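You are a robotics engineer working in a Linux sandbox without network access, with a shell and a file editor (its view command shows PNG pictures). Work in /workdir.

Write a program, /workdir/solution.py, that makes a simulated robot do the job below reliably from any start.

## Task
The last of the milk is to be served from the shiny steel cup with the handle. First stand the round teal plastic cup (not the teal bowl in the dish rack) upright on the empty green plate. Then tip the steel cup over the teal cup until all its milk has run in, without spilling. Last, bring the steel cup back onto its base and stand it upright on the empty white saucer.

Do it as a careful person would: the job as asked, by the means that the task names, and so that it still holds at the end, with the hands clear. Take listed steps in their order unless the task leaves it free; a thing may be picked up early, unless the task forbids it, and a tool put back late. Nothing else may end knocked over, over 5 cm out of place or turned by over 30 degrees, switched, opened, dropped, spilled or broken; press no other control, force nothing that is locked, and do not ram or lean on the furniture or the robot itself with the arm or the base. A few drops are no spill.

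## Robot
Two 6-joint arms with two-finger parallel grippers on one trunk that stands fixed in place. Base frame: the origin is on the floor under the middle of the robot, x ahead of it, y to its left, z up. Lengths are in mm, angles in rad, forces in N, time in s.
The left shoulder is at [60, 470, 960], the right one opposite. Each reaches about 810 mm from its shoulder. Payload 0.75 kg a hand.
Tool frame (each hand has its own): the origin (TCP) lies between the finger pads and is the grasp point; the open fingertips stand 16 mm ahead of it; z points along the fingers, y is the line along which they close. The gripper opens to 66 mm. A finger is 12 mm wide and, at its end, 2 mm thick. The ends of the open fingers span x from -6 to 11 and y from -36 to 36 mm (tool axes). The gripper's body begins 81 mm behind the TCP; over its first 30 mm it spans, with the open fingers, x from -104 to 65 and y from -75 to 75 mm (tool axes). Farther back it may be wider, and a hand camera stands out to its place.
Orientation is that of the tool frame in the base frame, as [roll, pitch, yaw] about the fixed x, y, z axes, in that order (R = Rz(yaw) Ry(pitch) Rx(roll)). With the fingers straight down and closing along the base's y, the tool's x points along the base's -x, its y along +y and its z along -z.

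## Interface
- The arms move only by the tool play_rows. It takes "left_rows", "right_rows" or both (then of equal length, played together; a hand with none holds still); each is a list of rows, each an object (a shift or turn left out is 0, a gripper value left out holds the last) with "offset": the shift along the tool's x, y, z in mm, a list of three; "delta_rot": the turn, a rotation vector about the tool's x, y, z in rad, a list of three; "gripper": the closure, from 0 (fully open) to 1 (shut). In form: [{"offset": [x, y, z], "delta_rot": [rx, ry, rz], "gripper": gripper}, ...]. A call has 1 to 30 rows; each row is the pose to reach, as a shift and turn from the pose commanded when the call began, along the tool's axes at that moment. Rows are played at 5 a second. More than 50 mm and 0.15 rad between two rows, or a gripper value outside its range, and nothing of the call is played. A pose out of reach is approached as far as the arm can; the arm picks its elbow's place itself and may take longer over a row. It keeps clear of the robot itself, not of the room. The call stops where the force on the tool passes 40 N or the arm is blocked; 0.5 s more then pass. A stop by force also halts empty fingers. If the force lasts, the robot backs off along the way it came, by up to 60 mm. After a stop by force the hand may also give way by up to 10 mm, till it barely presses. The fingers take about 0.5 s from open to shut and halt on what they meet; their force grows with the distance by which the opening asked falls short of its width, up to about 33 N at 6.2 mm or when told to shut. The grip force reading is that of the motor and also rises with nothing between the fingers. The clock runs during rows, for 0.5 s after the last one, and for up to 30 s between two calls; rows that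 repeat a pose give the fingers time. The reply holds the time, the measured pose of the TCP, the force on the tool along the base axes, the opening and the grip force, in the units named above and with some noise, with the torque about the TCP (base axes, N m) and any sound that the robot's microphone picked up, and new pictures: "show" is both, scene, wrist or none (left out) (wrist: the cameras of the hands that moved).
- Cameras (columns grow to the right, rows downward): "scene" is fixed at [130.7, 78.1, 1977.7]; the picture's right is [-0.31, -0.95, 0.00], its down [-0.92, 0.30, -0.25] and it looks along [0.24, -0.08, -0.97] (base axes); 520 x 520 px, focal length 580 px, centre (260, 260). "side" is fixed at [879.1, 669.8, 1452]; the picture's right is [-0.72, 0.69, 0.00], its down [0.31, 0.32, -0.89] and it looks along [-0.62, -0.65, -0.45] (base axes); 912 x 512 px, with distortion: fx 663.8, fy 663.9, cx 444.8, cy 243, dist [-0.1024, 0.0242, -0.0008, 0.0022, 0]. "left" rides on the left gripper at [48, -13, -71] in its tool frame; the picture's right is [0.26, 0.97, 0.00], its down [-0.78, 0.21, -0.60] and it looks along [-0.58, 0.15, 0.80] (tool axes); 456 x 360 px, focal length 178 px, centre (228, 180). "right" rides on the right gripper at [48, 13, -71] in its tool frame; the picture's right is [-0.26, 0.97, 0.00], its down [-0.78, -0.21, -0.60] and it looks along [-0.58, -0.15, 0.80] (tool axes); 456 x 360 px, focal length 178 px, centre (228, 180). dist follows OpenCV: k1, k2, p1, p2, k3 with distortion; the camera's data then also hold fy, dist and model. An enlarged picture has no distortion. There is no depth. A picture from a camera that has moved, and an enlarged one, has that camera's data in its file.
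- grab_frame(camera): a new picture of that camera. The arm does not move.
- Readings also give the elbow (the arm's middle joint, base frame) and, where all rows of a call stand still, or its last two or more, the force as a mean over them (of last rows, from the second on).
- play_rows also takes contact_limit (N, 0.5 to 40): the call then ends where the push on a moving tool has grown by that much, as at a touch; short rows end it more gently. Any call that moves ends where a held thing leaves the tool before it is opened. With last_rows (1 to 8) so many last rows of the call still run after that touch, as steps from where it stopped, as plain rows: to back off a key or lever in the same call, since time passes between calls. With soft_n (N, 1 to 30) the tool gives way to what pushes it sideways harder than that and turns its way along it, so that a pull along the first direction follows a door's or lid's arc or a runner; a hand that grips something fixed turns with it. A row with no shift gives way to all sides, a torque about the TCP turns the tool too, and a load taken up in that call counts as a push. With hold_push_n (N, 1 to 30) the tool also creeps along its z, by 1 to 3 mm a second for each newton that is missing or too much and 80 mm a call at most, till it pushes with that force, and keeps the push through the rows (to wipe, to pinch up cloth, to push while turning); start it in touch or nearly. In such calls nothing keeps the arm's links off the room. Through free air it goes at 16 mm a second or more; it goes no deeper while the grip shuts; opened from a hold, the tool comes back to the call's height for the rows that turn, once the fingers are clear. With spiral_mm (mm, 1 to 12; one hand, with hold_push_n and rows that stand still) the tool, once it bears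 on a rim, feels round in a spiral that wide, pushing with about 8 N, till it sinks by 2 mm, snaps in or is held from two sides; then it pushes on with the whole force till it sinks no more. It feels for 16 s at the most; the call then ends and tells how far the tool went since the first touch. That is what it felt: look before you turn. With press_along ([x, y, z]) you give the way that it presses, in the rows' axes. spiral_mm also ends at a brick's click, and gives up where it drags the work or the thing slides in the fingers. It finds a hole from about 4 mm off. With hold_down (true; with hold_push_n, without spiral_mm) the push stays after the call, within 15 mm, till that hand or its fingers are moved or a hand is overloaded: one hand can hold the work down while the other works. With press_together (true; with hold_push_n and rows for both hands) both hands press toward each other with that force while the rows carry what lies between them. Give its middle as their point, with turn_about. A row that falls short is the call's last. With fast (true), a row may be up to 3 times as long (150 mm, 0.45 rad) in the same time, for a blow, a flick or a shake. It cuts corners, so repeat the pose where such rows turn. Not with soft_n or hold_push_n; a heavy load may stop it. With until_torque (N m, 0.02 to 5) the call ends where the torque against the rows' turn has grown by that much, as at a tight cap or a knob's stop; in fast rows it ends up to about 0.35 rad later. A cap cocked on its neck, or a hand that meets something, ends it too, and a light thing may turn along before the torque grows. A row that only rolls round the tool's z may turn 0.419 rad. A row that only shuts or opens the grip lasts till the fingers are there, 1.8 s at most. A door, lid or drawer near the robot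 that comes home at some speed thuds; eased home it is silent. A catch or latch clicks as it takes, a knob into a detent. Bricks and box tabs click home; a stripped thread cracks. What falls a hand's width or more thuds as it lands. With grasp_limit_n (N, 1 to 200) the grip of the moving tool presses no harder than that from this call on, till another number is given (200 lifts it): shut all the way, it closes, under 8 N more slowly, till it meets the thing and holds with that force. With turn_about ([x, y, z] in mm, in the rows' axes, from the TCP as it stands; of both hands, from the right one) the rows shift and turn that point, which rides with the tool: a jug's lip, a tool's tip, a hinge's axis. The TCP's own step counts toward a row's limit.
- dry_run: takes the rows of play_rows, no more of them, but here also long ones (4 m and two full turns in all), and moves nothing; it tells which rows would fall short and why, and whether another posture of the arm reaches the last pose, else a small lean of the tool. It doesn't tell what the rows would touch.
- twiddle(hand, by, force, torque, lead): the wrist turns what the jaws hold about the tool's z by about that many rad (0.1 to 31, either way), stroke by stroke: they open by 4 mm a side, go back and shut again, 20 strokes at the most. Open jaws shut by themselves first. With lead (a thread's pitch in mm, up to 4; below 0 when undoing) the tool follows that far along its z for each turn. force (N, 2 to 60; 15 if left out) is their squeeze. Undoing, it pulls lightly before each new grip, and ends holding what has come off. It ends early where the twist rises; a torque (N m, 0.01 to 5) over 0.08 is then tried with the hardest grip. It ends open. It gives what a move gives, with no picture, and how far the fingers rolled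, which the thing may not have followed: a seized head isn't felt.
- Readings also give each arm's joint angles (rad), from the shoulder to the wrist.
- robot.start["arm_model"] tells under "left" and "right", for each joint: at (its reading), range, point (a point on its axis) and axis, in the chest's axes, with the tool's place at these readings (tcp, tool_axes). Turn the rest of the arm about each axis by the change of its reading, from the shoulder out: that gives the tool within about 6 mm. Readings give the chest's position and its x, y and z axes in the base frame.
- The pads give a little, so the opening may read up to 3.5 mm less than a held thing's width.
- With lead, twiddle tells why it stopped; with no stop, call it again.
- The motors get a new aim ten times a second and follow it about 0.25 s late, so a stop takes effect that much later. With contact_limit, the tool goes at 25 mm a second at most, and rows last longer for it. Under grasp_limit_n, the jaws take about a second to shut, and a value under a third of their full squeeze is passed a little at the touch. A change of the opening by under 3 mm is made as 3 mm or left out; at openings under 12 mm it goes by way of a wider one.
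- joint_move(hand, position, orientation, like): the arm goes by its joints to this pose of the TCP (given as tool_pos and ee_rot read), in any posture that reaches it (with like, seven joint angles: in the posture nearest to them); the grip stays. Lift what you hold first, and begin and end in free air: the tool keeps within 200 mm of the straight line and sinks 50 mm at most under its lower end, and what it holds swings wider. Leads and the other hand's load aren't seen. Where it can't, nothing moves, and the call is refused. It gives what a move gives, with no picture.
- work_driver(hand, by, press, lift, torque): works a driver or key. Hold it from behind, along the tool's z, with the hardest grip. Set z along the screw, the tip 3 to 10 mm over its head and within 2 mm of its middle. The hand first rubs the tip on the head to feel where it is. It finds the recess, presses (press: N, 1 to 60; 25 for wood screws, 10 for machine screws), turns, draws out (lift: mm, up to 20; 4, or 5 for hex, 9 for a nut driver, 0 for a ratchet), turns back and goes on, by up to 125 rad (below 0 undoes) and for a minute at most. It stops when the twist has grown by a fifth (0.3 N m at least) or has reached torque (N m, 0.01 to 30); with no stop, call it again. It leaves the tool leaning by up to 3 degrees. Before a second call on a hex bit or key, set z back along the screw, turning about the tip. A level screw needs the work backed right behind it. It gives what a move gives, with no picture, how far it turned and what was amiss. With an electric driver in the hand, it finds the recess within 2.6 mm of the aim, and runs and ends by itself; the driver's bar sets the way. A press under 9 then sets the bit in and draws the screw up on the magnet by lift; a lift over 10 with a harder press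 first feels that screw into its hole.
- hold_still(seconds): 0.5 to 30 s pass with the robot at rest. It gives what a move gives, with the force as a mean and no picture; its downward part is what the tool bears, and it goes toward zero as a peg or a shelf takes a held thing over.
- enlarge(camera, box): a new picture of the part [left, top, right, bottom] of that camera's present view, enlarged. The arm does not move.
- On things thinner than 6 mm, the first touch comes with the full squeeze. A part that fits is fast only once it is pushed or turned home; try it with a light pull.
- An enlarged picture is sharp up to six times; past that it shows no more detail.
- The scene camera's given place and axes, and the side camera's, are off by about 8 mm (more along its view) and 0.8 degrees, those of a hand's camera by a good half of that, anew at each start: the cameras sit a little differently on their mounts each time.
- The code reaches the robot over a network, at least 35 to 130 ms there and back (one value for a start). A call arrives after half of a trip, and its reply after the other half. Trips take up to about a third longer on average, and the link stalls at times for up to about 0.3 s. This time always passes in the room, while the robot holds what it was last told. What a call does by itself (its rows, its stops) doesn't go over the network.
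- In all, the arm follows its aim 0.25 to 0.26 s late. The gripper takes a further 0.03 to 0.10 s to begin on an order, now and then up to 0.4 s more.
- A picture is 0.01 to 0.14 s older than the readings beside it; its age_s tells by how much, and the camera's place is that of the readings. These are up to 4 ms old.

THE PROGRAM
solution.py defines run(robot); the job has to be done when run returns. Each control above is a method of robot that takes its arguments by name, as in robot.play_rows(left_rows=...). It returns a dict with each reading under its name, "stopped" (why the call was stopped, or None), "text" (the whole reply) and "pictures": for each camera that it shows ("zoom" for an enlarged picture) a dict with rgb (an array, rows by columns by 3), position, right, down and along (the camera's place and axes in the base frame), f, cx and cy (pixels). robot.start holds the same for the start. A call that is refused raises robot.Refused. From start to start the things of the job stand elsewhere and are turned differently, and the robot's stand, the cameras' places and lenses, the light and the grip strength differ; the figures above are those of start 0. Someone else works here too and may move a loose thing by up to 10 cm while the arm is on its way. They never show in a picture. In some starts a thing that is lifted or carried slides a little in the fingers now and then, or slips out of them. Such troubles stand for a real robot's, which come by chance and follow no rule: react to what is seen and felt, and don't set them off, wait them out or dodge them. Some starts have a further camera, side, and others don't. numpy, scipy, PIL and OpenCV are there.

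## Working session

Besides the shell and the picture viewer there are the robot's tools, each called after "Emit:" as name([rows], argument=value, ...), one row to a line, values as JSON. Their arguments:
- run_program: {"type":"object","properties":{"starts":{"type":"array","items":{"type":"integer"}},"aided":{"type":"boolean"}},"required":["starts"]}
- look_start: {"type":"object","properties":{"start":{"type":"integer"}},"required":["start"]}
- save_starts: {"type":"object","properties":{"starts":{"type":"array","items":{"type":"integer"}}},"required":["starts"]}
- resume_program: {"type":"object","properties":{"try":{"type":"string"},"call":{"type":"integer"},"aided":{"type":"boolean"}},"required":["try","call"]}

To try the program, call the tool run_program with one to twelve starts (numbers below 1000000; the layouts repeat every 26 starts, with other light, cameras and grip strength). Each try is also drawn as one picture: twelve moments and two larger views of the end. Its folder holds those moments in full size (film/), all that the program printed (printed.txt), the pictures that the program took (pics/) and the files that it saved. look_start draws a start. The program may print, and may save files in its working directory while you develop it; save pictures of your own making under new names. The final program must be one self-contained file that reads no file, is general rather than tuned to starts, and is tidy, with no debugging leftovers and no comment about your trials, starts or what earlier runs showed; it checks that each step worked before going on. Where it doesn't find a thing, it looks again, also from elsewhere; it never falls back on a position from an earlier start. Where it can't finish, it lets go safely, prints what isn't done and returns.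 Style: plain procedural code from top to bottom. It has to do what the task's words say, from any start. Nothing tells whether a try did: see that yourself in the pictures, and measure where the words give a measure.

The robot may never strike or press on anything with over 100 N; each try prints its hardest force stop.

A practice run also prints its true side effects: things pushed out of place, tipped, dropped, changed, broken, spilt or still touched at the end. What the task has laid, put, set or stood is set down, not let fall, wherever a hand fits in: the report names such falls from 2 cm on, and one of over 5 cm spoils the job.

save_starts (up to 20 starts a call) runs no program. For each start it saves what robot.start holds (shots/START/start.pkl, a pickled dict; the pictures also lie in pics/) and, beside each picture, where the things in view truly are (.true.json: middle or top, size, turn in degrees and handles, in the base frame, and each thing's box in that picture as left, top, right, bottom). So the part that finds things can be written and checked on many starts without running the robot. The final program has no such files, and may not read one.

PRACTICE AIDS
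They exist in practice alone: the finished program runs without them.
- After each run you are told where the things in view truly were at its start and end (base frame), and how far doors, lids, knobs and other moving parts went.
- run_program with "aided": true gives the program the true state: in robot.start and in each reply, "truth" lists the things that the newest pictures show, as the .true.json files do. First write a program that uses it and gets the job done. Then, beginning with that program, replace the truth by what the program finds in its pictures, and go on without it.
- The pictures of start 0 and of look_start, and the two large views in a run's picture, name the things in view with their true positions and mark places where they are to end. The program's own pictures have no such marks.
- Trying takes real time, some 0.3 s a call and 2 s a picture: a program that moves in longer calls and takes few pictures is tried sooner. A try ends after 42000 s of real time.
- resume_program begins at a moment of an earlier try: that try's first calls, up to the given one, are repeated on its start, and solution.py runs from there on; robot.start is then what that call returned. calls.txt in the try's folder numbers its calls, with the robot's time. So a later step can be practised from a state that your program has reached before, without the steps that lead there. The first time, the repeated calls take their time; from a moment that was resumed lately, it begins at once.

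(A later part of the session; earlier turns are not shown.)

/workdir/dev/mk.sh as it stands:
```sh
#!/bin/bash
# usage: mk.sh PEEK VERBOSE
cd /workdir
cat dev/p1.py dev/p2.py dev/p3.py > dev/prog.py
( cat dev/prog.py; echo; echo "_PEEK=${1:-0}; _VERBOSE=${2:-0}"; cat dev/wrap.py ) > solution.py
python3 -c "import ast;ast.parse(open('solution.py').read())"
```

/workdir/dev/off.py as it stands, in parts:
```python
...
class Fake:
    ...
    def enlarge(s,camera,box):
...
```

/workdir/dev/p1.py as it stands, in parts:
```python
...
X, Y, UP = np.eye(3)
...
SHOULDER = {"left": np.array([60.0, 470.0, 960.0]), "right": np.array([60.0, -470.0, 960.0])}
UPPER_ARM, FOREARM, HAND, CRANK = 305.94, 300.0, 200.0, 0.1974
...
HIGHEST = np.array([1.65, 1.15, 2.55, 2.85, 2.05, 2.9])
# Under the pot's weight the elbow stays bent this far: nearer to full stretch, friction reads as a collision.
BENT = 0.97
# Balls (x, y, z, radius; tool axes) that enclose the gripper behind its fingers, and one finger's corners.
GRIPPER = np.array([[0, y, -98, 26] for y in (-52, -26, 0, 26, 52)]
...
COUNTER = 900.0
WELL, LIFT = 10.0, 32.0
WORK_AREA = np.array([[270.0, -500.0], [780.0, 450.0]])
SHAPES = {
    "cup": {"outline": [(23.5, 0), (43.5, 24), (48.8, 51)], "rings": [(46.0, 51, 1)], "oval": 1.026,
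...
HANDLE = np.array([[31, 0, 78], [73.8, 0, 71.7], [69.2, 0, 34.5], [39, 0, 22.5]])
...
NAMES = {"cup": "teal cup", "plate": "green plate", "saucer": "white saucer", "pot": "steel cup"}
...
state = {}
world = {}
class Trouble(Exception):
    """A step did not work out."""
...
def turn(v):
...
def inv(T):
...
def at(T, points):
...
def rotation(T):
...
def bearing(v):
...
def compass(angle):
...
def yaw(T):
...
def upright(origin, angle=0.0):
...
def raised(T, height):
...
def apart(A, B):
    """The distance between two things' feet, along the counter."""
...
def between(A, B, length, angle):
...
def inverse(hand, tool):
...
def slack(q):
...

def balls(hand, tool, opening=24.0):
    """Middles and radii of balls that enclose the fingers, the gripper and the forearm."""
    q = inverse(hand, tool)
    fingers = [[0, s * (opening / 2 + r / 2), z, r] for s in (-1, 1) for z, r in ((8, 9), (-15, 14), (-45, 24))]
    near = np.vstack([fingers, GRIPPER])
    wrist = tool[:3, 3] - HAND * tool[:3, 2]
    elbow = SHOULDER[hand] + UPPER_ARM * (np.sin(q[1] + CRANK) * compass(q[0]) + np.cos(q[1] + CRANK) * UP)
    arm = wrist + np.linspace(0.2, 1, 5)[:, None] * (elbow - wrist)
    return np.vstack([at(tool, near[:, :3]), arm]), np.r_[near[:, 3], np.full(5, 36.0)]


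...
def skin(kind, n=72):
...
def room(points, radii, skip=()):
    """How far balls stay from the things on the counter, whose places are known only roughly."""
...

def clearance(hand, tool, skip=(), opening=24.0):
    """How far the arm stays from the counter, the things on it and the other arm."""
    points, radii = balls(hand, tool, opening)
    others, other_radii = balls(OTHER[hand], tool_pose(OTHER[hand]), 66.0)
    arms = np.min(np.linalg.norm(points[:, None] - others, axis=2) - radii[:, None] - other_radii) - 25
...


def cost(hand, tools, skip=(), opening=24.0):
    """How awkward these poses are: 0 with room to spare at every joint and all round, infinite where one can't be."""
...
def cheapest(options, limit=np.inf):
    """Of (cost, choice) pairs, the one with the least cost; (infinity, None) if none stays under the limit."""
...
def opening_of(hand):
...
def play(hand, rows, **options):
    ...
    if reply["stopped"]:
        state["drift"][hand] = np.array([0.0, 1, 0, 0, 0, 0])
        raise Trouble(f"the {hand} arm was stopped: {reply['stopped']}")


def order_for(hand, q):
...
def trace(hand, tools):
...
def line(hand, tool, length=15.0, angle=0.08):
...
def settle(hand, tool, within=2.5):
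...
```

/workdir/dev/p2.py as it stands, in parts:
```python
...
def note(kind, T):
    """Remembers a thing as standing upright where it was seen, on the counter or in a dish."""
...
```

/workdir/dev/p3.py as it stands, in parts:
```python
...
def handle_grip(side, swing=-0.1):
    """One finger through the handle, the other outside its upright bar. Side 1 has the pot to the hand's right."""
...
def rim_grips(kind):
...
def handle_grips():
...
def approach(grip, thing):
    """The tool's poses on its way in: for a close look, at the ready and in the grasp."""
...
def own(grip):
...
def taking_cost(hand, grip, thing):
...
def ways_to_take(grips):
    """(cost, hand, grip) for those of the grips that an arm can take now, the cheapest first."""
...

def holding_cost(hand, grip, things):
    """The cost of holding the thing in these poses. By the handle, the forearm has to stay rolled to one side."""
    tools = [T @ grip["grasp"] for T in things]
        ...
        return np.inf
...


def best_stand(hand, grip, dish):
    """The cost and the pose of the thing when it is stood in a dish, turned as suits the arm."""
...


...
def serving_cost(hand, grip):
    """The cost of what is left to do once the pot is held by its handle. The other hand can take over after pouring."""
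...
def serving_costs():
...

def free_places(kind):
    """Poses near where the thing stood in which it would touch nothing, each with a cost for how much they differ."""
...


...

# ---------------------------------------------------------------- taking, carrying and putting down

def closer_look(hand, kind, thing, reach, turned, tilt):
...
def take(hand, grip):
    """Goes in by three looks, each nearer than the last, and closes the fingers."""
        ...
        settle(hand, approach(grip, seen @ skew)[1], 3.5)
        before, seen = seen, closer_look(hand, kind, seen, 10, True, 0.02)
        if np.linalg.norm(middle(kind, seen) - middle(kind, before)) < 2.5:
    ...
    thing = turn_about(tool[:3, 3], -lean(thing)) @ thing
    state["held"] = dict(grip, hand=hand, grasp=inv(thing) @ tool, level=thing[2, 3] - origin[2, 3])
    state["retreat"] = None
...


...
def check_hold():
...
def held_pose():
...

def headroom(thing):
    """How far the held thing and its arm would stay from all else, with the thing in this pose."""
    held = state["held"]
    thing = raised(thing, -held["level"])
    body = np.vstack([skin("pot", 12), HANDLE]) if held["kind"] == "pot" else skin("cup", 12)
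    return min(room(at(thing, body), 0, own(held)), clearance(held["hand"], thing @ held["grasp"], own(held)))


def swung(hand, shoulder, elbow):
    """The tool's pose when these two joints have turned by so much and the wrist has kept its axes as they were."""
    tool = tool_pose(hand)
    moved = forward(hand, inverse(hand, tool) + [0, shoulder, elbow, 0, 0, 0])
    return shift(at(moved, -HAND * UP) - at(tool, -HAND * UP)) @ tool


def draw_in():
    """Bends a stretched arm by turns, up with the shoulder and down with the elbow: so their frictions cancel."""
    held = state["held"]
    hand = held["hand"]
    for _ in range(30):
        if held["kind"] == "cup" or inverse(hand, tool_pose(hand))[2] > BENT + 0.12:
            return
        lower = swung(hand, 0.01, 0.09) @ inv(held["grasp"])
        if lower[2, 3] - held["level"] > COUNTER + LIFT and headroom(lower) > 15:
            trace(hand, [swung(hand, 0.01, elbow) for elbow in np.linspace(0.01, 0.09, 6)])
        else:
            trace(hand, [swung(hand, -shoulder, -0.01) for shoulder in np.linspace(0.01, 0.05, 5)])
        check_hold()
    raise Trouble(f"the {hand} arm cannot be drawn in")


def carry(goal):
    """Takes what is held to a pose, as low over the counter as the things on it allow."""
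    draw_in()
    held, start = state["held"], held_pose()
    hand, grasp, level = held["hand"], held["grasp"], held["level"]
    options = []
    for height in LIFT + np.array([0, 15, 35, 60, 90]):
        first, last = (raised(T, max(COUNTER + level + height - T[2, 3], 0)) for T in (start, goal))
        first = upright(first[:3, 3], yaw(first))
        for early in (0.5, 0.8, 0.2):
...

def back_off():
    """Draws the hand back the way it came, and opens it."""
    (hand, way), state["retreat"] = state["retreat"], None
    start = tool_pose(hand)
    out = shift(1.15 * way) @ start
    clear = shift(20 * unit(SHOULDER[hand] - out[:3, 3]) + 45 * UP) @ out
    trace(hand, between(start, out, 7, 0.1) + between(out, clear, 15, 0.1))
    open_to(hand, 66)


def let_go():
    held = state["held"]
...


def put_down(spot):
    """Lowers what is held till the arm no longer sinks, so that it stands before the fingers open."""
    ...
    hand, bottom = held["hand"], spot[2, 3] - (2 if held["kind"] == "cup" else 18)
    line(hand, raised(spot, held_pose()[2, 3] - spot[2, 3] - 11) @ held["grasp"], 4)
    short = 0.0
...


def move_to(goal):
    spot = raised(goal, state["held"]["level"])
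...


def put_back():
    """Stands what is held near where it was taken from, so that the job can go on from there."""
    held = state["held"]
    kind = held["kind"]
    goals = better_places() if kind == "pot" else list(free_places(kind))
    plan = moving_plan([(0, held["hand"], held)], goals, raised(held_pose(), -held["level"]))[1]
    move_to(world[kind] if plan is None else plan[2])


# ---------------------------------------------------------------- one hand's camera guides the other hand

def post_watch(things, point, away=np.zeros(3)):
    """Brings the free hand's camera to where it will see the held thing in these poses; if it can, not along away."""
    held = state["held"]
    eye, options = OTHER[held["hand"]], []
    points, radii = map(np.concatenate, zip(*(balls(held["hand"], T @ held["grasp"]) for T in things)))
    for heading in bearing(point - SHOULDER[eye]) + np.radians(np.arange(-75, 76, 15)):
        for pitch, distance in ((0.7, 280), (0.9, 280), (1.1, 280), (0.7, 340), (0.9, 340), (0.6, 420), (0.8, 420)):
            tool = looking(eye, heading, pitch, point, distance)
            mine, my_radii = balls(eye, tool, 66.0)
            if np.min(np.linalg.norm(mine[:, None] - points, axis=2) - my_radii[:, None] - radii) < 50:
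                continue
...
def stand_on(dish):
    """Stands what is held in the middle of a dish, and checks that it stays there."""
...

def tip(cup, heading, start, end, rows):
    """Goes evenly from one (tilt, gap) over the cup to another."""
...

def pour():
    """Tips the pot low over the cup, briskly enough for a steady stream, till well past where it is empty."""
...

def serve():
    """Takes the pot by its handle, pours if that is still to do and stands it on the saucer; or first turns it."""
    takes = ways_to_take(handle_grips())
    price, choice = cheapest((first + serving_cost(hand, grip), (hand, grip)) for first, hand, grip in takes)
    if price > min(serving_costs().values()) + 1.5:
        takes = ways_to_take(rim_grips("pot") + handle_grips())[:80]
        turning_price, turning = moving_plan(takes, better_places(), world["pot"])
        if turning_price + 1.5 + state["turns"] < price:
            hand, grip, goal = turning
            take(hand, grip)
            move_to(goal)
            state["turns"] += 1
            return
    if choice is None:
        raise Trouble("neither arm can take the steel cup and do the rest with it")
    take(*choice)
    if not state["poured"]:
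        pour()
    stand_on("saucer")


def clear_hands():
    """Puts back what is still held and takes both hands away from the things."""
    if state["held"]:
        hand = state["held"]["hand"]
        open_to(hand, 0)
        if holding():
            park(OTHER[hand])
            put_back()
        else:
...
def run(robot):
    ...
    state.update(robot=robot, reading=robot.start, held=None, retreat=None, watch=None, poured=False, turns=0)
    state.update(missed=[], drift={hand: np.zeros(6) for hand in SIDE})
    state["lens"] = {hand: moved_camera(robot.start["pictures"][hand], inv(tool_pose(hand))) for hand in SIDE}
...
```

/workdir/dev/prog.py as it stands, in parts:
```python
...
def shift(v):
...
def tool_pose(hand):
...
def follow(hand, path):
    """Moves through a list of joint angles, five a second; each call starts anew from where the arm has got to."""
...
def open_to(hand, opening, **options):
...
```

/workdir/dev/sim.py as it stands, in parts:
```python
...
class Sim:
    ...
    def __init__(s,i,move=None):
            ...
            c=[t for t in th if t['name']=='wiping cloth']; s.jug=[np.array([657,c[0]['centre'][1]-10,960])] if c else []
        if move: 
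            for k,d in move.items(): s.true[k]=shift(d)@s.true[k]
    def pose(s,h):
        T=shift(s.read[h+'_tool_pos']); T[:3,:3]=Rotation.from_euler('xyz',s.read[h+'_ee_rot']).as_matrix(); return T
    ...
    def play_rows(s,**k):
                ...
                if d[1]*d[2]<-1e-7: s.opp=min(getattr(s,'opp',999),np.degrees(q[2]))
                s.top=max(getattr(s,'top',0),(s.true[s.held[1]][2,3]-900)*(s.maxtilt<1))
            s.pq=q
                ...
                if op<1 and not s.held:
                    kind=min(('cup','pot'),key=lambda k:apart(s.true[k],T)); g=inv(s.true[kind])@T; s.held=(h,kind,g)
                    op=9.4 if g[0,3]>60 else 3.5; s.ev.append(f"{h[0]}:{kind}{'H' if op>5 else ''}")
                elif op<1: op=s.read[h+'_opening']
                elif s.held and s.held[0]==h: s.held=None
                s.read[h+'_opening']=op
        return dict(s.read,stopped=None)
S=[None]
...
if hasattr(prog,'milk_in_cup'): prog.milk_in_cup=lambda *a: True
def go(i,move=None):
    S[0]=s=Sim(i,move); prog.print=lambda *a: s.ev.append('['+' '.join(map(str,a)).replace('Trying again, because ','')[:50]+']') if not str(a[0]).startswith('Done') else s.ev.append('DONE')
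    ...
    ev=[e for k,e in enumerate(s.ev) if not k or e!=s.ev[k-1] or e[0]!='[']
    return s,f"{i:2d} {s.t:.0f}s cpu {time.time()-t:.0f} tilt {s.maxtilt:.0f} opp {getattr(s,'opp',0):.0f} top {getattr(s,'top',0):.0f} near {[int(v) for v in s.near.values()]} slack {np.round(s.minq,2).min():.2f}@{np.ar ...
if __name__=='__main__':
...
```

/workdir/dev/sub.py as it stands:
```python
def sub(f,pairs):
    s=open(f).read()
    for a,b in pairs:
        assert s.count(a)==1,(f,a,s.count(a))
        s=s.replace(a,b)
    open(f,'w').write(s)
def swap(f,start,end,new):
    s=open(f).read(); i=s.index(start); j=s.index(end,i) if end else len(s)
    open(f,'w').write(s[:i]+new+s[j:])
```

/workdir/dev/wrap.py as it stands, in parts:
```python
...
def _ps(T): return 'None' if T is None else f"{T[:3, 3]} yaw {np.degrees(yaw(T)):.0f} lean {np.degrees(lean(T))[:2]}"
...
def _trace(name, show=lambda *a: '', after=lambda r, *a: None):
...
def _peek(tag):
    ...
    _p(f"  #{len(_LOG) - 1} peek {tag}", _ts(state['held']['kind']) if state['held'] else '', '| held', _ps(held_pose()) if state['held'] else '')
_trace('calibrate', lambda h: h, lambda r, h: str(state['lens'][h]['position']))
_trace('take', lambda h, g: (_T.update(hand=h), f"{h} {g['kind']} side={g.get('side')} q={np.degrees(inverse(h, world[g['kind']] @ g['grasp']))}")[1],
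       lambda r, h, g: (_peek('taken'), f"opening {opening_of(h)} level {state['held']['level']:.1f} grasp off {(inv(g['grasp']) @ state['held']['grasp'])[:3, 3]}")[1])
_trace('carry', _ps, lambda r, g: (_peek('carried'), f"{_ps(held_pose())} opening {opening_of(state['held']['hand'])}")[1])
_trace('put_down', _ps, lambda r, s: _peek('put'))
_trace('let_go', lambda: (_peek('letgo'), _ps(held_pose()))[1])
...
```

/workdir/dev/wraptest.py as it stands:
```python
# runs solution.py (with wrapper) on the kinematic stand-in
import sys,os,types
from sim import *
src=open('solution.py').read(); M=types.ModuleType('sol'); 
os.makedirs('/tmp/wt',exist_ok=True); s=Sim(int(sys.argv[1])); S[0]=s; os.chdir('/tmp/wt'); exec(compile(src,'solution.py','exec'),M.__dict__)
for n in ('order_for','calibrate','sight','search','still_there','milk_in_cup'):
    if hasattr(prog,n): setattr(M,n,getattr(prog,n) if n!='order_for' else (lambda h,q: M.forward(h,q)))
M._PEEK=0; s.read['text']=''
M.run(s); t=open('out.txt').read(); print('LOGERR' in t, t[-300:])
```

```bash
cd /workdir; export OMP_NUM_THREADS=1; cat > /tmp/ed.py <<'EOF'
from sub import *
sub('dev/p1.py',[('''# Under the pot's weight the elbow stays bent this far: nearer to full stretch, friction reads as a collision.
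BENT = 0.97
''','''# The shoulder lifts the pot only while its burden, the mean reach of all the weight that it bears, is under this.
STRENGTH = 460.0
'''),
('''def balls(hand''','''def burden(hand, tool, pot):
    q = inverse(hand, tool)
    reaches = (np.array([at(tool, -HAND * UP), tool[:3, 3], pot[:3, 3]]) - SHOULDER[hand]) @ compass(q[0])
    return 0.38 * UPPER_ARM * np.sin(q[1] + CRANK) + reaches @ [0.35, 0.15, 0.12]


def balls(hand'''),
('''def clearance(hand''','''def body_room(kind, T):
    """How far the cup or the pot would stay from the other things in this pose."""
    if kind == "cup":
        return room(at(T, skin("cup", 12)), 0, ("cup",))
    return room(at(T, np.vstack([skin("pot", 12), HANDLE])), 0, ("pot", "handle"))


def clearance(hand'''),
])
swap('dev/p3.py','def holding_cost(','def best_stand(','''def overload(hand, grip, things):
    """By how much the shoulder's burden passes its strength, at the worst of these poses of the held thing."""
    if grip["kind"] == "cup":
        return -np.inf
    return max(burden(hand, T @ grip["grasp"], T) for T in things) - state["strength"]


def holding_cost(hand, grip, things):
    """The cost of holding the thing up in these poses. By the handle, the forearm has to stay rolled to one side."""
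    tools, spare = [T @ grip["grasp"] for T in things], -overload(hand, grip, things)
    joints = np.array([inverse(hand, tool) for tool in tools])
    if spare < 0 or np.min(joints[:, 3] * grip["side"]) < 0:
        return np.inf
    stretch = max(1 - joints[:, 2].min(), 0) / (0.4 if grip["kind"] == "cup" else 0.15)
    return cost(hand, tools, own(grip), grip["opening"]) + max(1 - spare / 25, 0) ** 2 + stretch ** 2


def sliding_cost(hand, grip, start, goal):
    way = between(start, goal, 25, 0.3)
    if min(body_room("pot", T) for T in way) < min(8, body_room("pot", start) - 1):
        return np.inf
    return cost(hand, [T @ grip["grasp"] for T in [start] + way], own(grip), grip["opening"])


def lifting_place(hand, grip, pot):
    """The cost and the pose to which a far pot is first drawn along the counter, so that the shoulder can lift it."""
    for far in range(0, 200, 15):
        options = []
        for way in SLIDES:
            place = pot[:3, 3] + far * compass(way)
            goal = upright(place, yaw(pot) + bearing(place - SHOULDER[hand]) - bearing(pot[:3, 3] - SHOULDER[hand]))
            spare = -overload(hand, grip, [goal])
            if spare > 6:
                options.append((far / 70 + sliding_cost(hand, grip, pot, goal) - min(spare, 20) / 200, goal))
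        if cheapest(options)[1] is not None:
            return cheapest(options)
    return np.inf, None


''')
swap('dev/p3.py','def free_places(','# ---------------------------------------------------------------- taking','''def free_places(kind, ways, distances):
    """Poses near where the thing stood in which it would touch nothing, each with a cost for how much they differ."""
    thing = world[kind]
    here = np.r_[thing[:2, 3], COUNTER]
    for place in [here] + [here + far * compass(way) for way in ways for far in distances]:
        for swing in np.radians(np.arange(-168, 170, 12)):
            goal = upright(place, yaw(thing) + swing)
            if place[0] > 330 and body_room(kind, goal) > min(14, body_room(kind, thing) - 1):
                yield 0.15 * swing ** 2 + apart(goal, thing) / 250, goal


def with_outlook(places):
    """Adds to each of the pot's places the cost of going on from there."""
    later = serving_costs()
    for change, goal in places:
        prices = []
        for (hand, side), rest in later.items():
            grip = handle_grip(side)
            taking = taking_cost(hand, grip, goal) + max(overload(hand, grip, [goal]) + 10, 0) / 30
            half_way = 8 - 3 * np.cos(yaw(goal) - bearing(goal[:3, 3] - SHOULDER[hand]) - 2.25 * side)
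            prices.append(min(rest, 30) + min(taking, half_way))
        yield change + min(prices), goal


def turning_plan():
    """The cheapest way to turn the pot on the counter till its handle is at hand: cost, and hand, grip and goal."""
    takes = ways_to_take(rim_grips("pot") + handle_grips())[:80]
    goals = list(with_outlook(free_places("pot", SLIDES, (45, 90, 135))))
    plans = [(first + rest, hand, grip, goal) for first, hand, grip in takes for rest, goal in goals]
    best = (np.inf, None)
    for bound, hand, grip, goal in sorted(plans, key=lambda plan: plan[0]):
        if bound >= best[0]:
            break
        if slack(inverse(hand, goal @ grip["grasp"])).min() > 0:
            best = cheapest([best, (bound + sliding_cost(hand, grip, world["pot"], goal), (hand, grip, goal))])
    return best


''')
swap('dev/p3.py','def headroom(','def back_off(','''def headroom(thing):
    """How far the held thing and its arm would stay from all else, with the thing in this pose."""
    held = state["held"]
    thing = raised(thing, -held["level"])
    return min(body_room(held["kind"], thing), clearance(held["hand"], thing @ held["grasp"], own(held)))


def slide(goal):
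    """Moves the held pot along the counter, which goes on bearing its weight."""
    held = state["held"]
    way = between(held_pose(), raised(goal, held["level"]), 4, 0.04)
    trace(held["hand"], [T @ held["grasp"] for T in way])
    note("pot", held_pose())
    check_hold()


def carry(goal):
    """Takes what is held to a pose, as low over the counter as the things on it allow."""
    held, start = state["held"], held_pose()
    hand, grasp, level = held["hand"], held["grasp"], held["level"]
    options = []
    for height in LIFT + np.array([0, 15, 35, 60, 90]):
        first, last = (raised(T, max(COUNTER + level + height - T[2, 3], 0)) for T in (start, goal))
        first = upright(first[:3, 3], yaw(first))
        for early in (0.5, 0.8, 0.2):
            midway = upright((first[:3, 3] + last[:3, 3]) / 2, yaw(first)) @ turn(early * rotation(inv(first) @ last))
            way = [first] + between(first, midway, 14, 0.07) + between(midway, last, 14, 0.07)
            joints = np.array([inverse(hand, T @ grasp) for T in way])
            if slack(joints).min() > -0.08 and np.abs(np.diff(joints, axis=0)).max() < 0.6:
                tight = max(22 - min(headroom(T) for T in way[::2]), 0)
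                strain = max(overload(hand, held, way[1:] or way), 0) / 3
                options.append((height / 100 + tight + strain + abs(early - 0.5), way))
    way = cheapest(options, 20)[1]
    if way is None:
        raise Trouble(f"there is no clear way for the {NAMES[held['kind']]}")
    held["aloft"] = True
    line(hand, way[0] @ grasp, 6)
    settle(hand, way[0] @ grasp, 5)
    check_hold()
    trace(hand, [T @ grasp for T in way[1:] + between(way[-1], goal, 8, 0.05)])
    settle(hand, goal @ grasp, 4)
    check_hold()


''')
swap('dev/p3.py','def move_to(','# ---------------------------------------------------------------- one hand','''def put_back():
    """Stands what is held on the counter, near where it was taken from, so that the job can go on from there."""
    held = state["held"]
    hand, kind, thing = held["hand"], held["kind"], held_pose()
    if not held["aloft"]:
        put_down(upright(thing[:3, 3], yaw(thing)))
        return
    places = free_places(kind, np.radians(np.arange(90, 271, 30)), (45, 90, 140, 220))
    options = [(price + holding_cost(hand, held, [goal, raised(goal, LIFT)]), goal)
               for price, goal in (with_outlook(places) if kind == "pot" else places)]
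    best = (np.inf, world[kind])
    for price, goal in sorted(options, key=lambda o: o[0]):
        if price < best[0]:
            way = [raised(T, LIFT) @ held["grasp"] for T in between(raised(thing, -held["level"]), goal, 100, 0.6)]
            best = min(best, (price + cost(hand, way, own(held), held["opening"]), goal), key=lambda o: o[0])
    spot = raised(best[1], held["level"])
    carry(raised(spot, LIFT))
    put_down(spot)


''')
swap('dev/p3.py','def serve(','def clear_hands(','''def serve():
    """Takes the pot by its handle, pours if that is still to do and stands it on the saucer; or first turns it."""
    price, choice = cheapest((first + lifting_place(hand, grip, world["pot"])[0] + serving_cost(hand, grip), (hand, grip))
                             for first, hand, grip in ways_to_take(handle_grips()))
    if price > min(serving_costs().values()) + 1.5:
        turning_price, turning = turning_plan()
        if turning_price + 1.5 + state["turns"] < price:
            hand, grip, goal = turning
            take(hand, grip)
            state["turns"] += 1
            slide(goal)
            put_back()
            return
    if choice is None:
        raise Trouble("neither arm can take the steel cup and do the rest with it")
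    take(*choice)
    held = state["held"]
    pot = raised(held_pose(), -held["level"])
    nearer = lifting_place(held["hand"], held, pot)[1]
    if nearer is None:
        raise Trouble("the steel cup stands too far away to be lifted")
    if apart(nearer, pot) > 5:
        slide(nearer)
    if not state["poured"]:
        pour()
    stand_on("saucer")


''')
sub('dev/p3.py',[('level=thing[2, 3] - origin[2, 3])','level=thing[2, 3] - origin[2, 3], aloft=False)'),
('raised(spot, held_pose()[2, 3] - spot[2, 3] - 11)','raised(spot, max(held_pose()[2, 3] - spot[2, 3] - 11, -2))'),
('state.update(missed=[], ','state.update(missed=[], strength=STRENGTH, '),
('''def tip(cup''','''def tip(cup'''),
('closer_look(hand, kind, seen, 10, True, 0.02)','closer_look(hand, kind, seen, 12, True, 0.045)'),
])
sub('dev/p1.py',[('''WELL, LIFT = 10.0, 32.0
''','''WELL, LIFT = 10.0, 32.0
SLIDES = np.radians([180, 155, 205])
'''),
('''        state["drift"][hand] = np.array([0.0, 1, 0, 0, 0, 0])
''','''        state["drift"][hand] = np.array([0.0, 1, 0, 0, 0, 0])
        if state["held"] and "force" in reply["stopped"] and overload(hand, state["held"], [held_pose()]) > -15:
            state["strength"] -= 10
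''')])
sub('dev/off.py',[("missed=[],","missed=[],strength=STRENGTH,")])
sub('dev/wrap.py',[("_trace('put_down'","_trace('slide', _ps, lambda r, g: (_peek('slid'), f\"{_ps(held_pose())} opening {opening_of(state['held']['hand'])}\")[1])\n_trace('put_down'")])
sub('dev/sim.py',[("s.top=max(","s.bur=max(getattr(s,'bur',0),burden(h,T,s.true['pot'])*(s.held[1]=='pot' and s.true['pot'][2,3]>912)); s.cl=min(getattr(s,'cl',999),s.cloth(s.true[s.held[1]]))\n                s.top=max("),
("    def pose(s,h):","    def cloth(s,T):\n        if T[2,3]>905 or not s.cy: return 999\n        return np.hypot(max(abs(T[0,3]-564)-50,0),max(abs(T[1,3]-s.cy)-100,0))-37\n    def pose(s,h):"),
("        if move: ","        s.cy=s.jug[0][1]+10 if s.jug else None\n        if move: "),
("top {getattr(s,'top',0):.0f}","bur {getattr(s,'bur',0):.0f} cloth {getattr(s,'cl',999):.0f}"),
("elif s.held and s.held[0]==h: s.held=None","elif s.held and s.held[0]==h:\n                    k=s.held[1]; s.ev[-1]+=f\"({apart(s.true[k],s.t0):.0f},{np.degrees(rotation(inv(s.t0)@s.true[k])[2]):.0f})\" if k=='pot' and apart(s.true[k],s.true['saucer'])>20 else ''; s.held=None"),
("s.held=(h,kind,g)","s.held=(h,kind,g); s.t0=s.true[kind].copy()"),
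("def go(i,move=None):","_sl=prog.slide\ndef _slide(g):\n    if state['held']['side']: S[0].ev.append(f'pull{apart(g,held_pose()):.0f}')\n    _sl(g)\nprog.slide=_slide\ndef go(i,move=None):"),
])
EOF
PYTHONPATH=$PYTHONPATH:dev python3 /tmp/ed.py && dev/mk.sh 1 1 && python3 dev/sim.py "range(26)"
```

```text
 0 173s cpu 4 tilt 126 opp 47 bur 383 cloth 82 near [119, 42, 26] slack 0.16@4 r:cup l:pot(2,84) l:potH DONE
 1 171s cpu 3 tilt 126 opp 42 bur 418 cloth 141 near [149, 36, 28] slack 0.16@2 r:cup l:pot(91,96) l:potH DONE
 2 167s cpu 3 tilt 126 opp 46 bur 435 cloth 133 near [147, 66, 28] slack 0.18@4 r:cup l:pot(92,-48) r:potH DONE
 3 174s cpu 3 tilt 126 opp 46 bur 389 cloth 999 near [79, 26] slack 0.03@4 r:cup r:pot(2,36) r:potH DONE
 4 145s cpu 2 tilt 126 opp 63 bur 451 cloth 142 near [144, 87, 26] slack 0.00@4 r:cup r:potH DONE
 5 167s cpu 3 tilt 126 opp 39 bur 401 cloth 130 near [92, 77, 26] slack 0.13@2 r:cup l:pot(46,-60) l:potH DONE
 6 135s cpu 2 tilt 126 opp 38 bur 369 cloth 999 near [90, 29] slack 0.02@4 r:cup l:potH DONE
 7 178s cpu 3 tilt 126 opp 50 bur 382 cloth 999 near [78, 26] slack 0.05@4 r:cup r:pot(2,96) r:potH DONE
 8 180s cpu 3 tilt 126 opp 37 bur 415 cloth 999 near [93, 28] slack 0.05@4 r:cup r:pot(92,120) [the right arm does not reach] r:potH DONE
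 9 145s cpu 2 tilt 126 opp 52 bur 377 cloth 999 near [64, 26] slack 0.05@4 r:cup r:potH DONE
10 182s cpu 5 tilt 126 opp 52 bur 408 cloth 999 near [94, 26] slack -0.11@4 r:cup r:potH [the right arm does not reach the white saucer](2,12) l:potH DONE
11 149s cpu 2 tilt 126 opp 53 bur 451 cloth 165 near [141, 96, 26] slack -0.06@4 r:cup l:potH pull45 DONE
12 170s cpu 3 tilt 126 opp 44 bur 442 cloth 56 near [137, 93, 26] slack -0.04@2 r:cup l:pot(47,-72) r:potH DONE
13 171s cpu 3 tilt 126 opp 34 bur 376 cloth 999 near [91, 26] slack -0.10@4 r:cup l:pot(91,108) l:potH DONE
14 138s cpu 2 tilt 126 opp 61 bur 393 cloth 999 near [57, 26] slack -0.04@4 r:cup l:potH DONE
15 145s cpu 2 tilt 126 opp 39 bur 395 cloth 999 near [101, 28] slack -0.05@4 r:cup l:potH DONE
16 177s cpu 3 tilt 126 opp 48 bur 350 cloth 999 near [132, 26] slack 0.05@4 r:cup r:pot(48,-84) r:potH DONE
17 147s cpu 2 tilt 126 opp 48 bur 440 cloth 128 near [177, 98, 26] slack 0.00@4 r:cup r:potH pull15 DONE
18 152s cpu 2 tilt 126 opp 56 bur 426 cloth 999 near [81, 26] slack -0.11@4 r:cup l:potH DONE
19 187s cpu 5 tilt 126 opp 39 bur 448 cloth 999 near [52, 26] slack -0.06@4 r:cup r:potH pull75 [the right arm does not reach the white saucer](185,-118) l:potH pull75 DONE
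20 173s cpu 3 tilt 126 opp 44 bur 445 cloth 999 near [86, 26] slack -0.03@4 r:cup l:pot(47,-108) [the left arm does not reach] r:potH DONE
21 179s cpu 4 tilt 126 opp 53 bur 456 cloth 999 near [55, 26] slack -0.00@4 r:cup r:pot(137,-108) r:potH DONE
22 158s cpu 3 tilt 126 opp 38 bur 458 cloth 104 near [94, 98, 28] slack 0.14@2 r:cup l:pot(2,36) l:potH DONE
23 140s cpu 2 tilt 126 opp 46 bur 456 cloth 120 near [79, 68, 26] slack 0.19@4 r:cup l:potH DONE
24 167s cpu 3 tilt 126 opp 40 bur 414 cloth 79 near [87, 57, 29] slack 0.00@4 r:cup l:pot(3,72) l:potH DONE
25 188s cpu 4 tilt 126 opp 43 bur 445 cloth 999 near [71, 28] slack -0.05@4 r:cup r:potH pull45 [the right arm does not reach the white saucer](164,-106) l:potH pull75 DONE
```

```bash
cd /workdir; export OMP_NUM_THREADS=1; cat > /tmp/ed.py <<'EOF'
from sub import *
swap('dev/p3.py','def back_off(','def let_go(','''def back_off():
    """Draws the hand back the way it came, lifts it by the shoulder, and opens it."""
    (hand, way), state["retreat"] = state["retreat"], None
    start = tool_pose(hand)
    out = [inverse(hand, tool) for tool in between(start, shift(1.15 * way) @ start, 7, 0.1)]
    follow(hand, out + [out[-1] - [0, lift, 0, 0, 0, 0] for lift in (0.02, 0.045, 0.07, 0.09)])
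    open_to(hand, 66)


''')
sub('dev/p3.py',[('''    return cost(hand, [T @ grip["grasp"] for T in [start] + way], own(grip), grip["opening"])''',
'''    tools = [T @ grip["grasp"] for T in [start] + way] + [approach(grip, goal)[1]]
    return cost(hand, tools, own(grip), grip["opening"])''')])
sub('dev/wrap.py',[("(_peek('taken'), f","(_peek('taken'), _own(h), f"),("[:3, 3]}\")[1])\n_trace('carry'","[:3, 3]}\")[2])\n_trace('carry'"),
("_trace('calibrate'","def _own(h):\n    if not _PEEK: return\n    pic = state['robot'].enlarge(camera=h, box=[114, 70, 342, 250])['pictures']['zoom']\n    _LOG.append(dict(pic=pic, cam=h, kind=None, tag='own %.1f' % opening_of(h), truth=_T['truth'], clock=_T['clock']))\n_trace('calibrate'")])
EOF
PYTHONPATH=$PYTHONPATH:dev python3 /tmp/ed.py && dev/mk.sh 1 1 && python3 dev/sim.py "[0,1,2,8,12,13,19,20,21,25]"; python3 dev/wraptest.py 11
```

```text
 0 173s cpu 3 tilt 126 opp 47 bur 383 cloth 82 near [120, 42, 26] slack 0.16@4 r:cup l:pot(2,84) l:potH DONE
 1 171s cpu 3 tilt 126 opp 42 bur 418 cloth 141 near [149, 36, 28] slack 0.16@2 r:cup l:pot(91,96) l:potH DONE
 2 167s cpu 3 tilt 126 opp 46 bur 435 cloth 133 near [147, 66, 28] slack 0.18@4 r:cup l:pot(92,-48) r:potH DONE
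 8 184s cpu 3 tilt 126 opp 36 bur 421 cloth 999 near [77, 28] slack 0.05@4 r:cup r:pot(136,120) r:potH DONE
12 172s cpu 3 tilt 126 opp 44 bur 416 cloth 56 near [113, 93, 26] slack 0.16@0 r:cup l:pot(2,108) l:potH DONE
13 171s cpu 3 tilt 126 opp 34 bur 376 cloth 999 near [91, 26] slack -0.10@4 r:cup l:pot(91,108) l:potH DONE
19 187s cpu 5 tilt 126 opp 39 bur 448 cloth 999 near [52, 26] slack -0.06@4 r:cup r:potH pull75 [the right arm does not reach the white saucer](185,-118) l:potH pull75 DONE
20 175s cpu 3 tilt 126 opp 47 bur 450 cloth 999 near [103, 26] slack -0.03@4 r:cup l:pot(2,72) r:potH pull30 DONE
21 178s cpu 3 tilt 126 opp 53 bur 456 cloth 999 near [55, 26] slack -0.00@4 r:cup r:pot(137,-108) r:potH DONE
25 189s cpu 4 tilt 126 opp 43 bur 445 cloth 999 near [71, 28] slack -0.05@4 r:cup r:potH pull45 [the right arm does not reach the white saucer](164,-106) l:potH pull75 DONE
Done: the milk is in the teal cup on the green plate, and the steel cup stands on the saucer.
False  o 66.0 q [  0.1 -16.4  80.8  -0.1 116.2   0.2]
[   0.0 c61]      right 19 [ 300. -470. 1160.] F [0.4 0.1 0.1] o 66.0 q [ 59.5  14.1  43.7  -0.1 122.9  59.5]
[   0.0 c61] PRINT Done: the milk is in the teal cup on the green plate, and the steel cup stands on the saucer.
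[   0.0 c61] end; pictures 0
```

Emit:
run_program(starts=[2,11,12,8,19], aided=true)

```text
start 2: the program ran to its end; ended at 270 s after 190 calls; force stops 0; side effects: none; picture: runs/028_start2/film.png
truly, at the start (base frame, mm): plastic cup middle [613.0, -105.0, 925.0], turned 4.0 degrees; bread plate middle [434.0, -158.0, 911.0], turned 86.0 degrees; milk pot middle [582.0, 72.0, 942.0], turned 153.0 degrees; saucer middle [335.0, 157.0, 911.0], turned -21.0 degrees; wiping cloth middle [564.0, 350.0, 901.0], its own corners [[516.0, 451.0, 901.0], [514.0, 253.0, 901.0], [519.0, 250.0, 903.0], [517.0, 449.0, 904.0]], 53% lying open; strawberry middle [625.0, 514.0, 917.0], turned -91.0 degrees; fruit dish middle [640.0, 510.0, 921.0], turned -90.0 degrees; strawberry middle [657.0, 510.0, 920.0], turned -90.0 degrees; pestle middle [620.0, 680.0, 970.0], turned -90.0 degrees; milk jug middle [657.0, 340.0, 960.0], turned 0.0 degrees
truly, at the end (base frame, mm): plastic cup middle [441.0, -170.0, 934.0], turned 81.0 degrees; bread plate middle [434.0, -158.0, 911.0], turned 86.0 degrees; milk pot middle [334.0, 145.0, 951.0], turned 97.0 degrees; saucer middle [335.0, 157.0, 911.0], turned -21.0 degrees; wiping cloth middle [564.0, 350.0, 901.0], its own corners [[516.0, 451.0, 901.0], [514.0, 253.0, 901.0], [519.0, 250.0, 903.0], [517.0, 449.0, 904.0]], 53% lying open; strawberry middle [625.0, 514.0, 917.0], turned -91.0 degrees; fruit dish middle [640.0, 510.0, 921.0], turned -90.0 degrees; strawberry middle [657.0, 510.0, 920.0], turned -90.0 degrees; pestle middle [620.0, 680.0, 970.0], turned -90.0 degrees; milk jug middle [657.0, 340.0, 960.0], turned 0.0 degrees
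Trying again, because the right arm was stopped: stopped in row 1 (right hand): the held thing left the tool; the commanded pose is now the measured one
Done: the milk is in the teal cup on the green plate, and the steel cup stands on the saucer.

start 11: the program ran to its end; ended at 277 s after 188 calls; force stops 0; side effects: none; picture: runs/028_start11/film.png
truly, at the start (base frame, mm): plastic cup middle [568.0, -280.0, 925.0], turned 28.0 degrees; bread plate middle [347.0, -73.0, 911.0], turned 88.0 degrees; milk pot middle [615.0, 14.0, 942.0], turned 56.0 degrees; saucer middle [349.0, 195.0, 911.0], turned -6.0 degrees; wiping cloth middle [564.0, 350.0, 901.0], its own corners [[516.0, 451.0, 901.0], [514.0, 253.0, 901.0], [519.0, 250.0, 903.0], [517.0, 449.0, 904.0]], 53% lying open; strawberry middle [625.0, 514.0, 917.0], turned -91.0 degrees; fruit dish middle [640.0, 510.0, 921.0], turned -90.0 degrees; pestle middle [620.0, 680.0, 970.0], turned -90.0 degrees
truly, at the end (base frame, mm): plastic cup middle [347.0, -81.0, 934.0], turned 63.0 degrees; bread plate middle [347.0, -73.0, 911.0], turned 88.0 degrees; milk pot middle [336.0, 194.0, 951.0], turned -20.0 degrees; saucer middle [349.0, 195.0, 911.0], turned -6.0 degrees; wiping cloth middle [564.0, 350.0, 901.0], its own corners [[516.0, 451.0, 901.0], [514.0, 253.0, 901.0], [519.0, 250.0, 903.0], [517.0, 449.0, 904.0]], 53% lying open; strawberry middle [625.0, 514.0, 917.0], turned -91.0 degrees; fruit dish middle [640.0, 510.0, 921.0], turned -90.0 degrees; strawberry middle [657.0, 510.0, 920.0], turned -90.0 degrees; pestle middle [620.0, 680.0, 970.0], turned -90.0 degrees; milk jug middle [657.0, 340.0, 960.0], turned 0.0 degrees
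Trying again, because the steel cup is not seen where the hand holds it
Done: the milk is in the teal cup on the green plate, and the steel cup stands on the saucer.

start 12: the program ran to its end; ended at 764 s after 546 calls; force stops 0; side effects: none; picture: runs/028_start12/film.png
truly, at the start (base frame, mm): plastic cup middle [598.0, -138.0, 925.0], turned -163.0 degrees; bread plate middle [354.0, -82.0, 911.0], turned 108.0 degrees; milk pot middle [513.0, 103.0, 942.0], turned 162.0 degrees; saucer middle [307.0, 143.0, 911.0], turned -10.0 degrees; wiping cloth middle [564.0, 300.0, 901.0], its own corners [[516.0, 401.0, 901.0], [514.0, 203.0, 901.0], [519.0, 200.0, 903.0], [517.0, 399.0, 904.0]], 53% lying open; strawberry middle [625.0, 464.0, 917.0], turned -91.0 degrees; pestle middle [620.0, 630.0, 970.0], turned -90.0 degrees; fruit dish middle [640.0, 460.0, 921.0], turned -90.0 degrees; strawberry middle [657.0, 460.0, 920.0], turned -90.0 degrees
truly, at the end (base frame, mm): plastic cup middle [355.0, -79.0, 934.0], turned -145.0 degrees; bread plate middle [354.0, -82.0, 911.0], turned 108.0 degrees; milk pot middle [309.0, 156.0, 951.0], turned -91.0 degrees; saucer middle [307.0, 143.0, 911.0], turned -10.0 degrees; wiping cloth middle [564.0, 300.0, 901.0], its own corners [[516.0, 401.0, 901.0], [514.0, 203.0, 901.0], [519.0, 200.0, 903.0], [517.0, 399.0, 904.0]], 53% lying open; strawberry middle [625.0, 464.0, 917.0], turned -91.0 degrees; pestle middle [620.0, 630.0, 970.0], turned -90.0 degrees; fruit dish middle [640.0, 460.0, 921.0], turned -90.0 degrees; strawberry middle [657.0, 460.0, 920.0], turned -90.0 degrees
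truly, parts that move: cutlery unit top drawer slides from 0 (shut) to 576 (open) mm: 0 at the start, 0 to 0 on the way, 0 at the end; blender dial turns from 0 (shut) to 120 (open) degrees: 0 at the start, 0 to 0 on the way, 0 at the end
Trying again, because the steel cup is not where it was
Trying again, because the steel cup is not where it was
Trying again, because the steel cup is not where it was
Trying again, because the steel cup is not where it was
Trying again, because the steel cup is not where it was
Trying again, because the teal cup is not where it was
Trying again, because the white saucer is not to be seen standing on the counter
Trying again, because the white saucer is not to be seen standing on the counter
Trying again, because the white saucer is not to be seen standing on the counter
Trying again, because the white saucer is not to be seen standing on the counter
Trying again, because the white saucer is not to be seen standing on the counter
Not done: the steel cup does not stand on the saucer

start 8: the program ran to its end; ended at 295 s after 183 calls; force stops 0; side effects: none; picture: runs/028_start8/film.png
truly, at the start (base frame, mm): plastic cup middle [682.0, -318.0, 925.0], turned 34.0 degrees; bread plate middle [364.0, -290.0, 911.0], turned 15.0 degrees; milk pot middle [628.0, -121.0, 942.0], turned -144.0 degrees; saucer middle [406.0, 96.0, 911.0], turned -107.0 degrees; pestle middle [620.0, 480.0, 970.0], turned -90.0 degrees; dried chilli middle [560.0, 630.0, 906.0], turned -90.0 degrees; dried chilli middle [595.0, 629.0, 904.0], turned -80.0 degrees
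truly, at the end (base frame, mm): plastic cup middle [369.0, -293.0, 934.0], turned 52.0 degrees; bread plate middle [364.0, -290.0, 911.0], turned 15.0 degrees; milk pot middle [628.0, -121.0, 942.0], turned -144.0 degrees; saucer middle [406.0, 96.0, 911.0], turned -107.0 degrees; pestle middle [620.0, 480.0, 970.0], turned -90.0 degrees; dried chilli middle [560.0, 630.0, 906.0], turned -90.0 degrees; dried chilli middle [595.0, 629.0, 904.0], turned -80.0 degrees; strawberry middle [625.0, 314.0, 917.0], turned -91.0 degrees
Trying again, because the steel cup does not stand as it did
Trying again, because the steel cup does not stand as it did
Trying again, because the steel cup does not stand as it did
Trying again, because the steel cup does not stand as it did
Trying again, because the steel cup is not where it was
Trying again, because the steel cup does not stand as it did
Trying again, because the steel cup is not where it was
Trying again, because the steel cup is not where it was
Trying again, because the steel cup does not stand as it did
Trying again, because the steel cup does not stand as it did
Trying again, because the steel cup does not stand as it did
Trying again, because the steel cup does not stand as it did
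Trying again, because the steel cup does not stand as it did
Not done: the milk is not poured; the steel cup does not stand on the saucer

start 19: the program ran to its end; ended at 468 s after 343 calls; force stops 0; side effects: saucer plate was pushed out of place; picture: runs/028_start19/film.png
truly, at the start (base frame, mm): plastic cup middle [634.0, -245.0, 925.0], turned -63.0 degrees; bread plate middle [347.0, -233.0, 911.0], turned 104.0 degrees; milk pot middle [586.0, 36.0, 942.0], turned 153.0 degrees; saucer middle [382.0, 184.0, 911.0], turned -163.0 degrees; pestle middle [620.0, 580.0, 970.0], turned -90.0 degrees; strawberry middle [625.0, 414.0, 917.0], turned -91.0 degrees; fruit dish middle [640.0, 410.0, 921.0], turned -90.0 degrees; balm tin middle [445.0, -84.0, 1589.0], turned -90.0 degrees
truly, at the end (base frame, mm): plastic cup middle [352.0, -234.0, 934.0], turned -39.0 degrees; bread plate middle [347.0, -233.0, 911.0], turned 104.0 degrees; milk pot middle [390.0, 252.0, 951.0], turned -19.0 degrees; saucer middle [401.0, 249.0, 911.0], turned 154.0 degrees; pestle middle [620.0, 580.0, 970.0], turned -90.0 degrees; strawberry middle [625.0, 414.0, 917.0], turned -91.0 degrees; fruit dish middle [640.0, 410.0, 921.0], turned -90.0 degrees; wiping cloth middle [564.0, 250.0, 901.0], its own corners [[516.0, 351.0, 901.0], [514.0, 153.0, 901.0], [519.0, 150.0, 903.0], [517.0, 349.0, 904.0]], 53% lying open; strawberry middle [657.0, 410.0, 920.0], turned -90.0 degrees
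truly, parts that move: blender dial turns from 0 (shut) to 120 (open) degrees: 0 at the start, 0 to 0 on the way, 0 at the end
Trying again, because the right arm does not reach the white saucer
Trying again, because the white saucer is not where it was
Trying again, because the steel cup is not where it was
Done: the milk is in the teal cup on the green plate, and the steel cup stands on the saucer.
```

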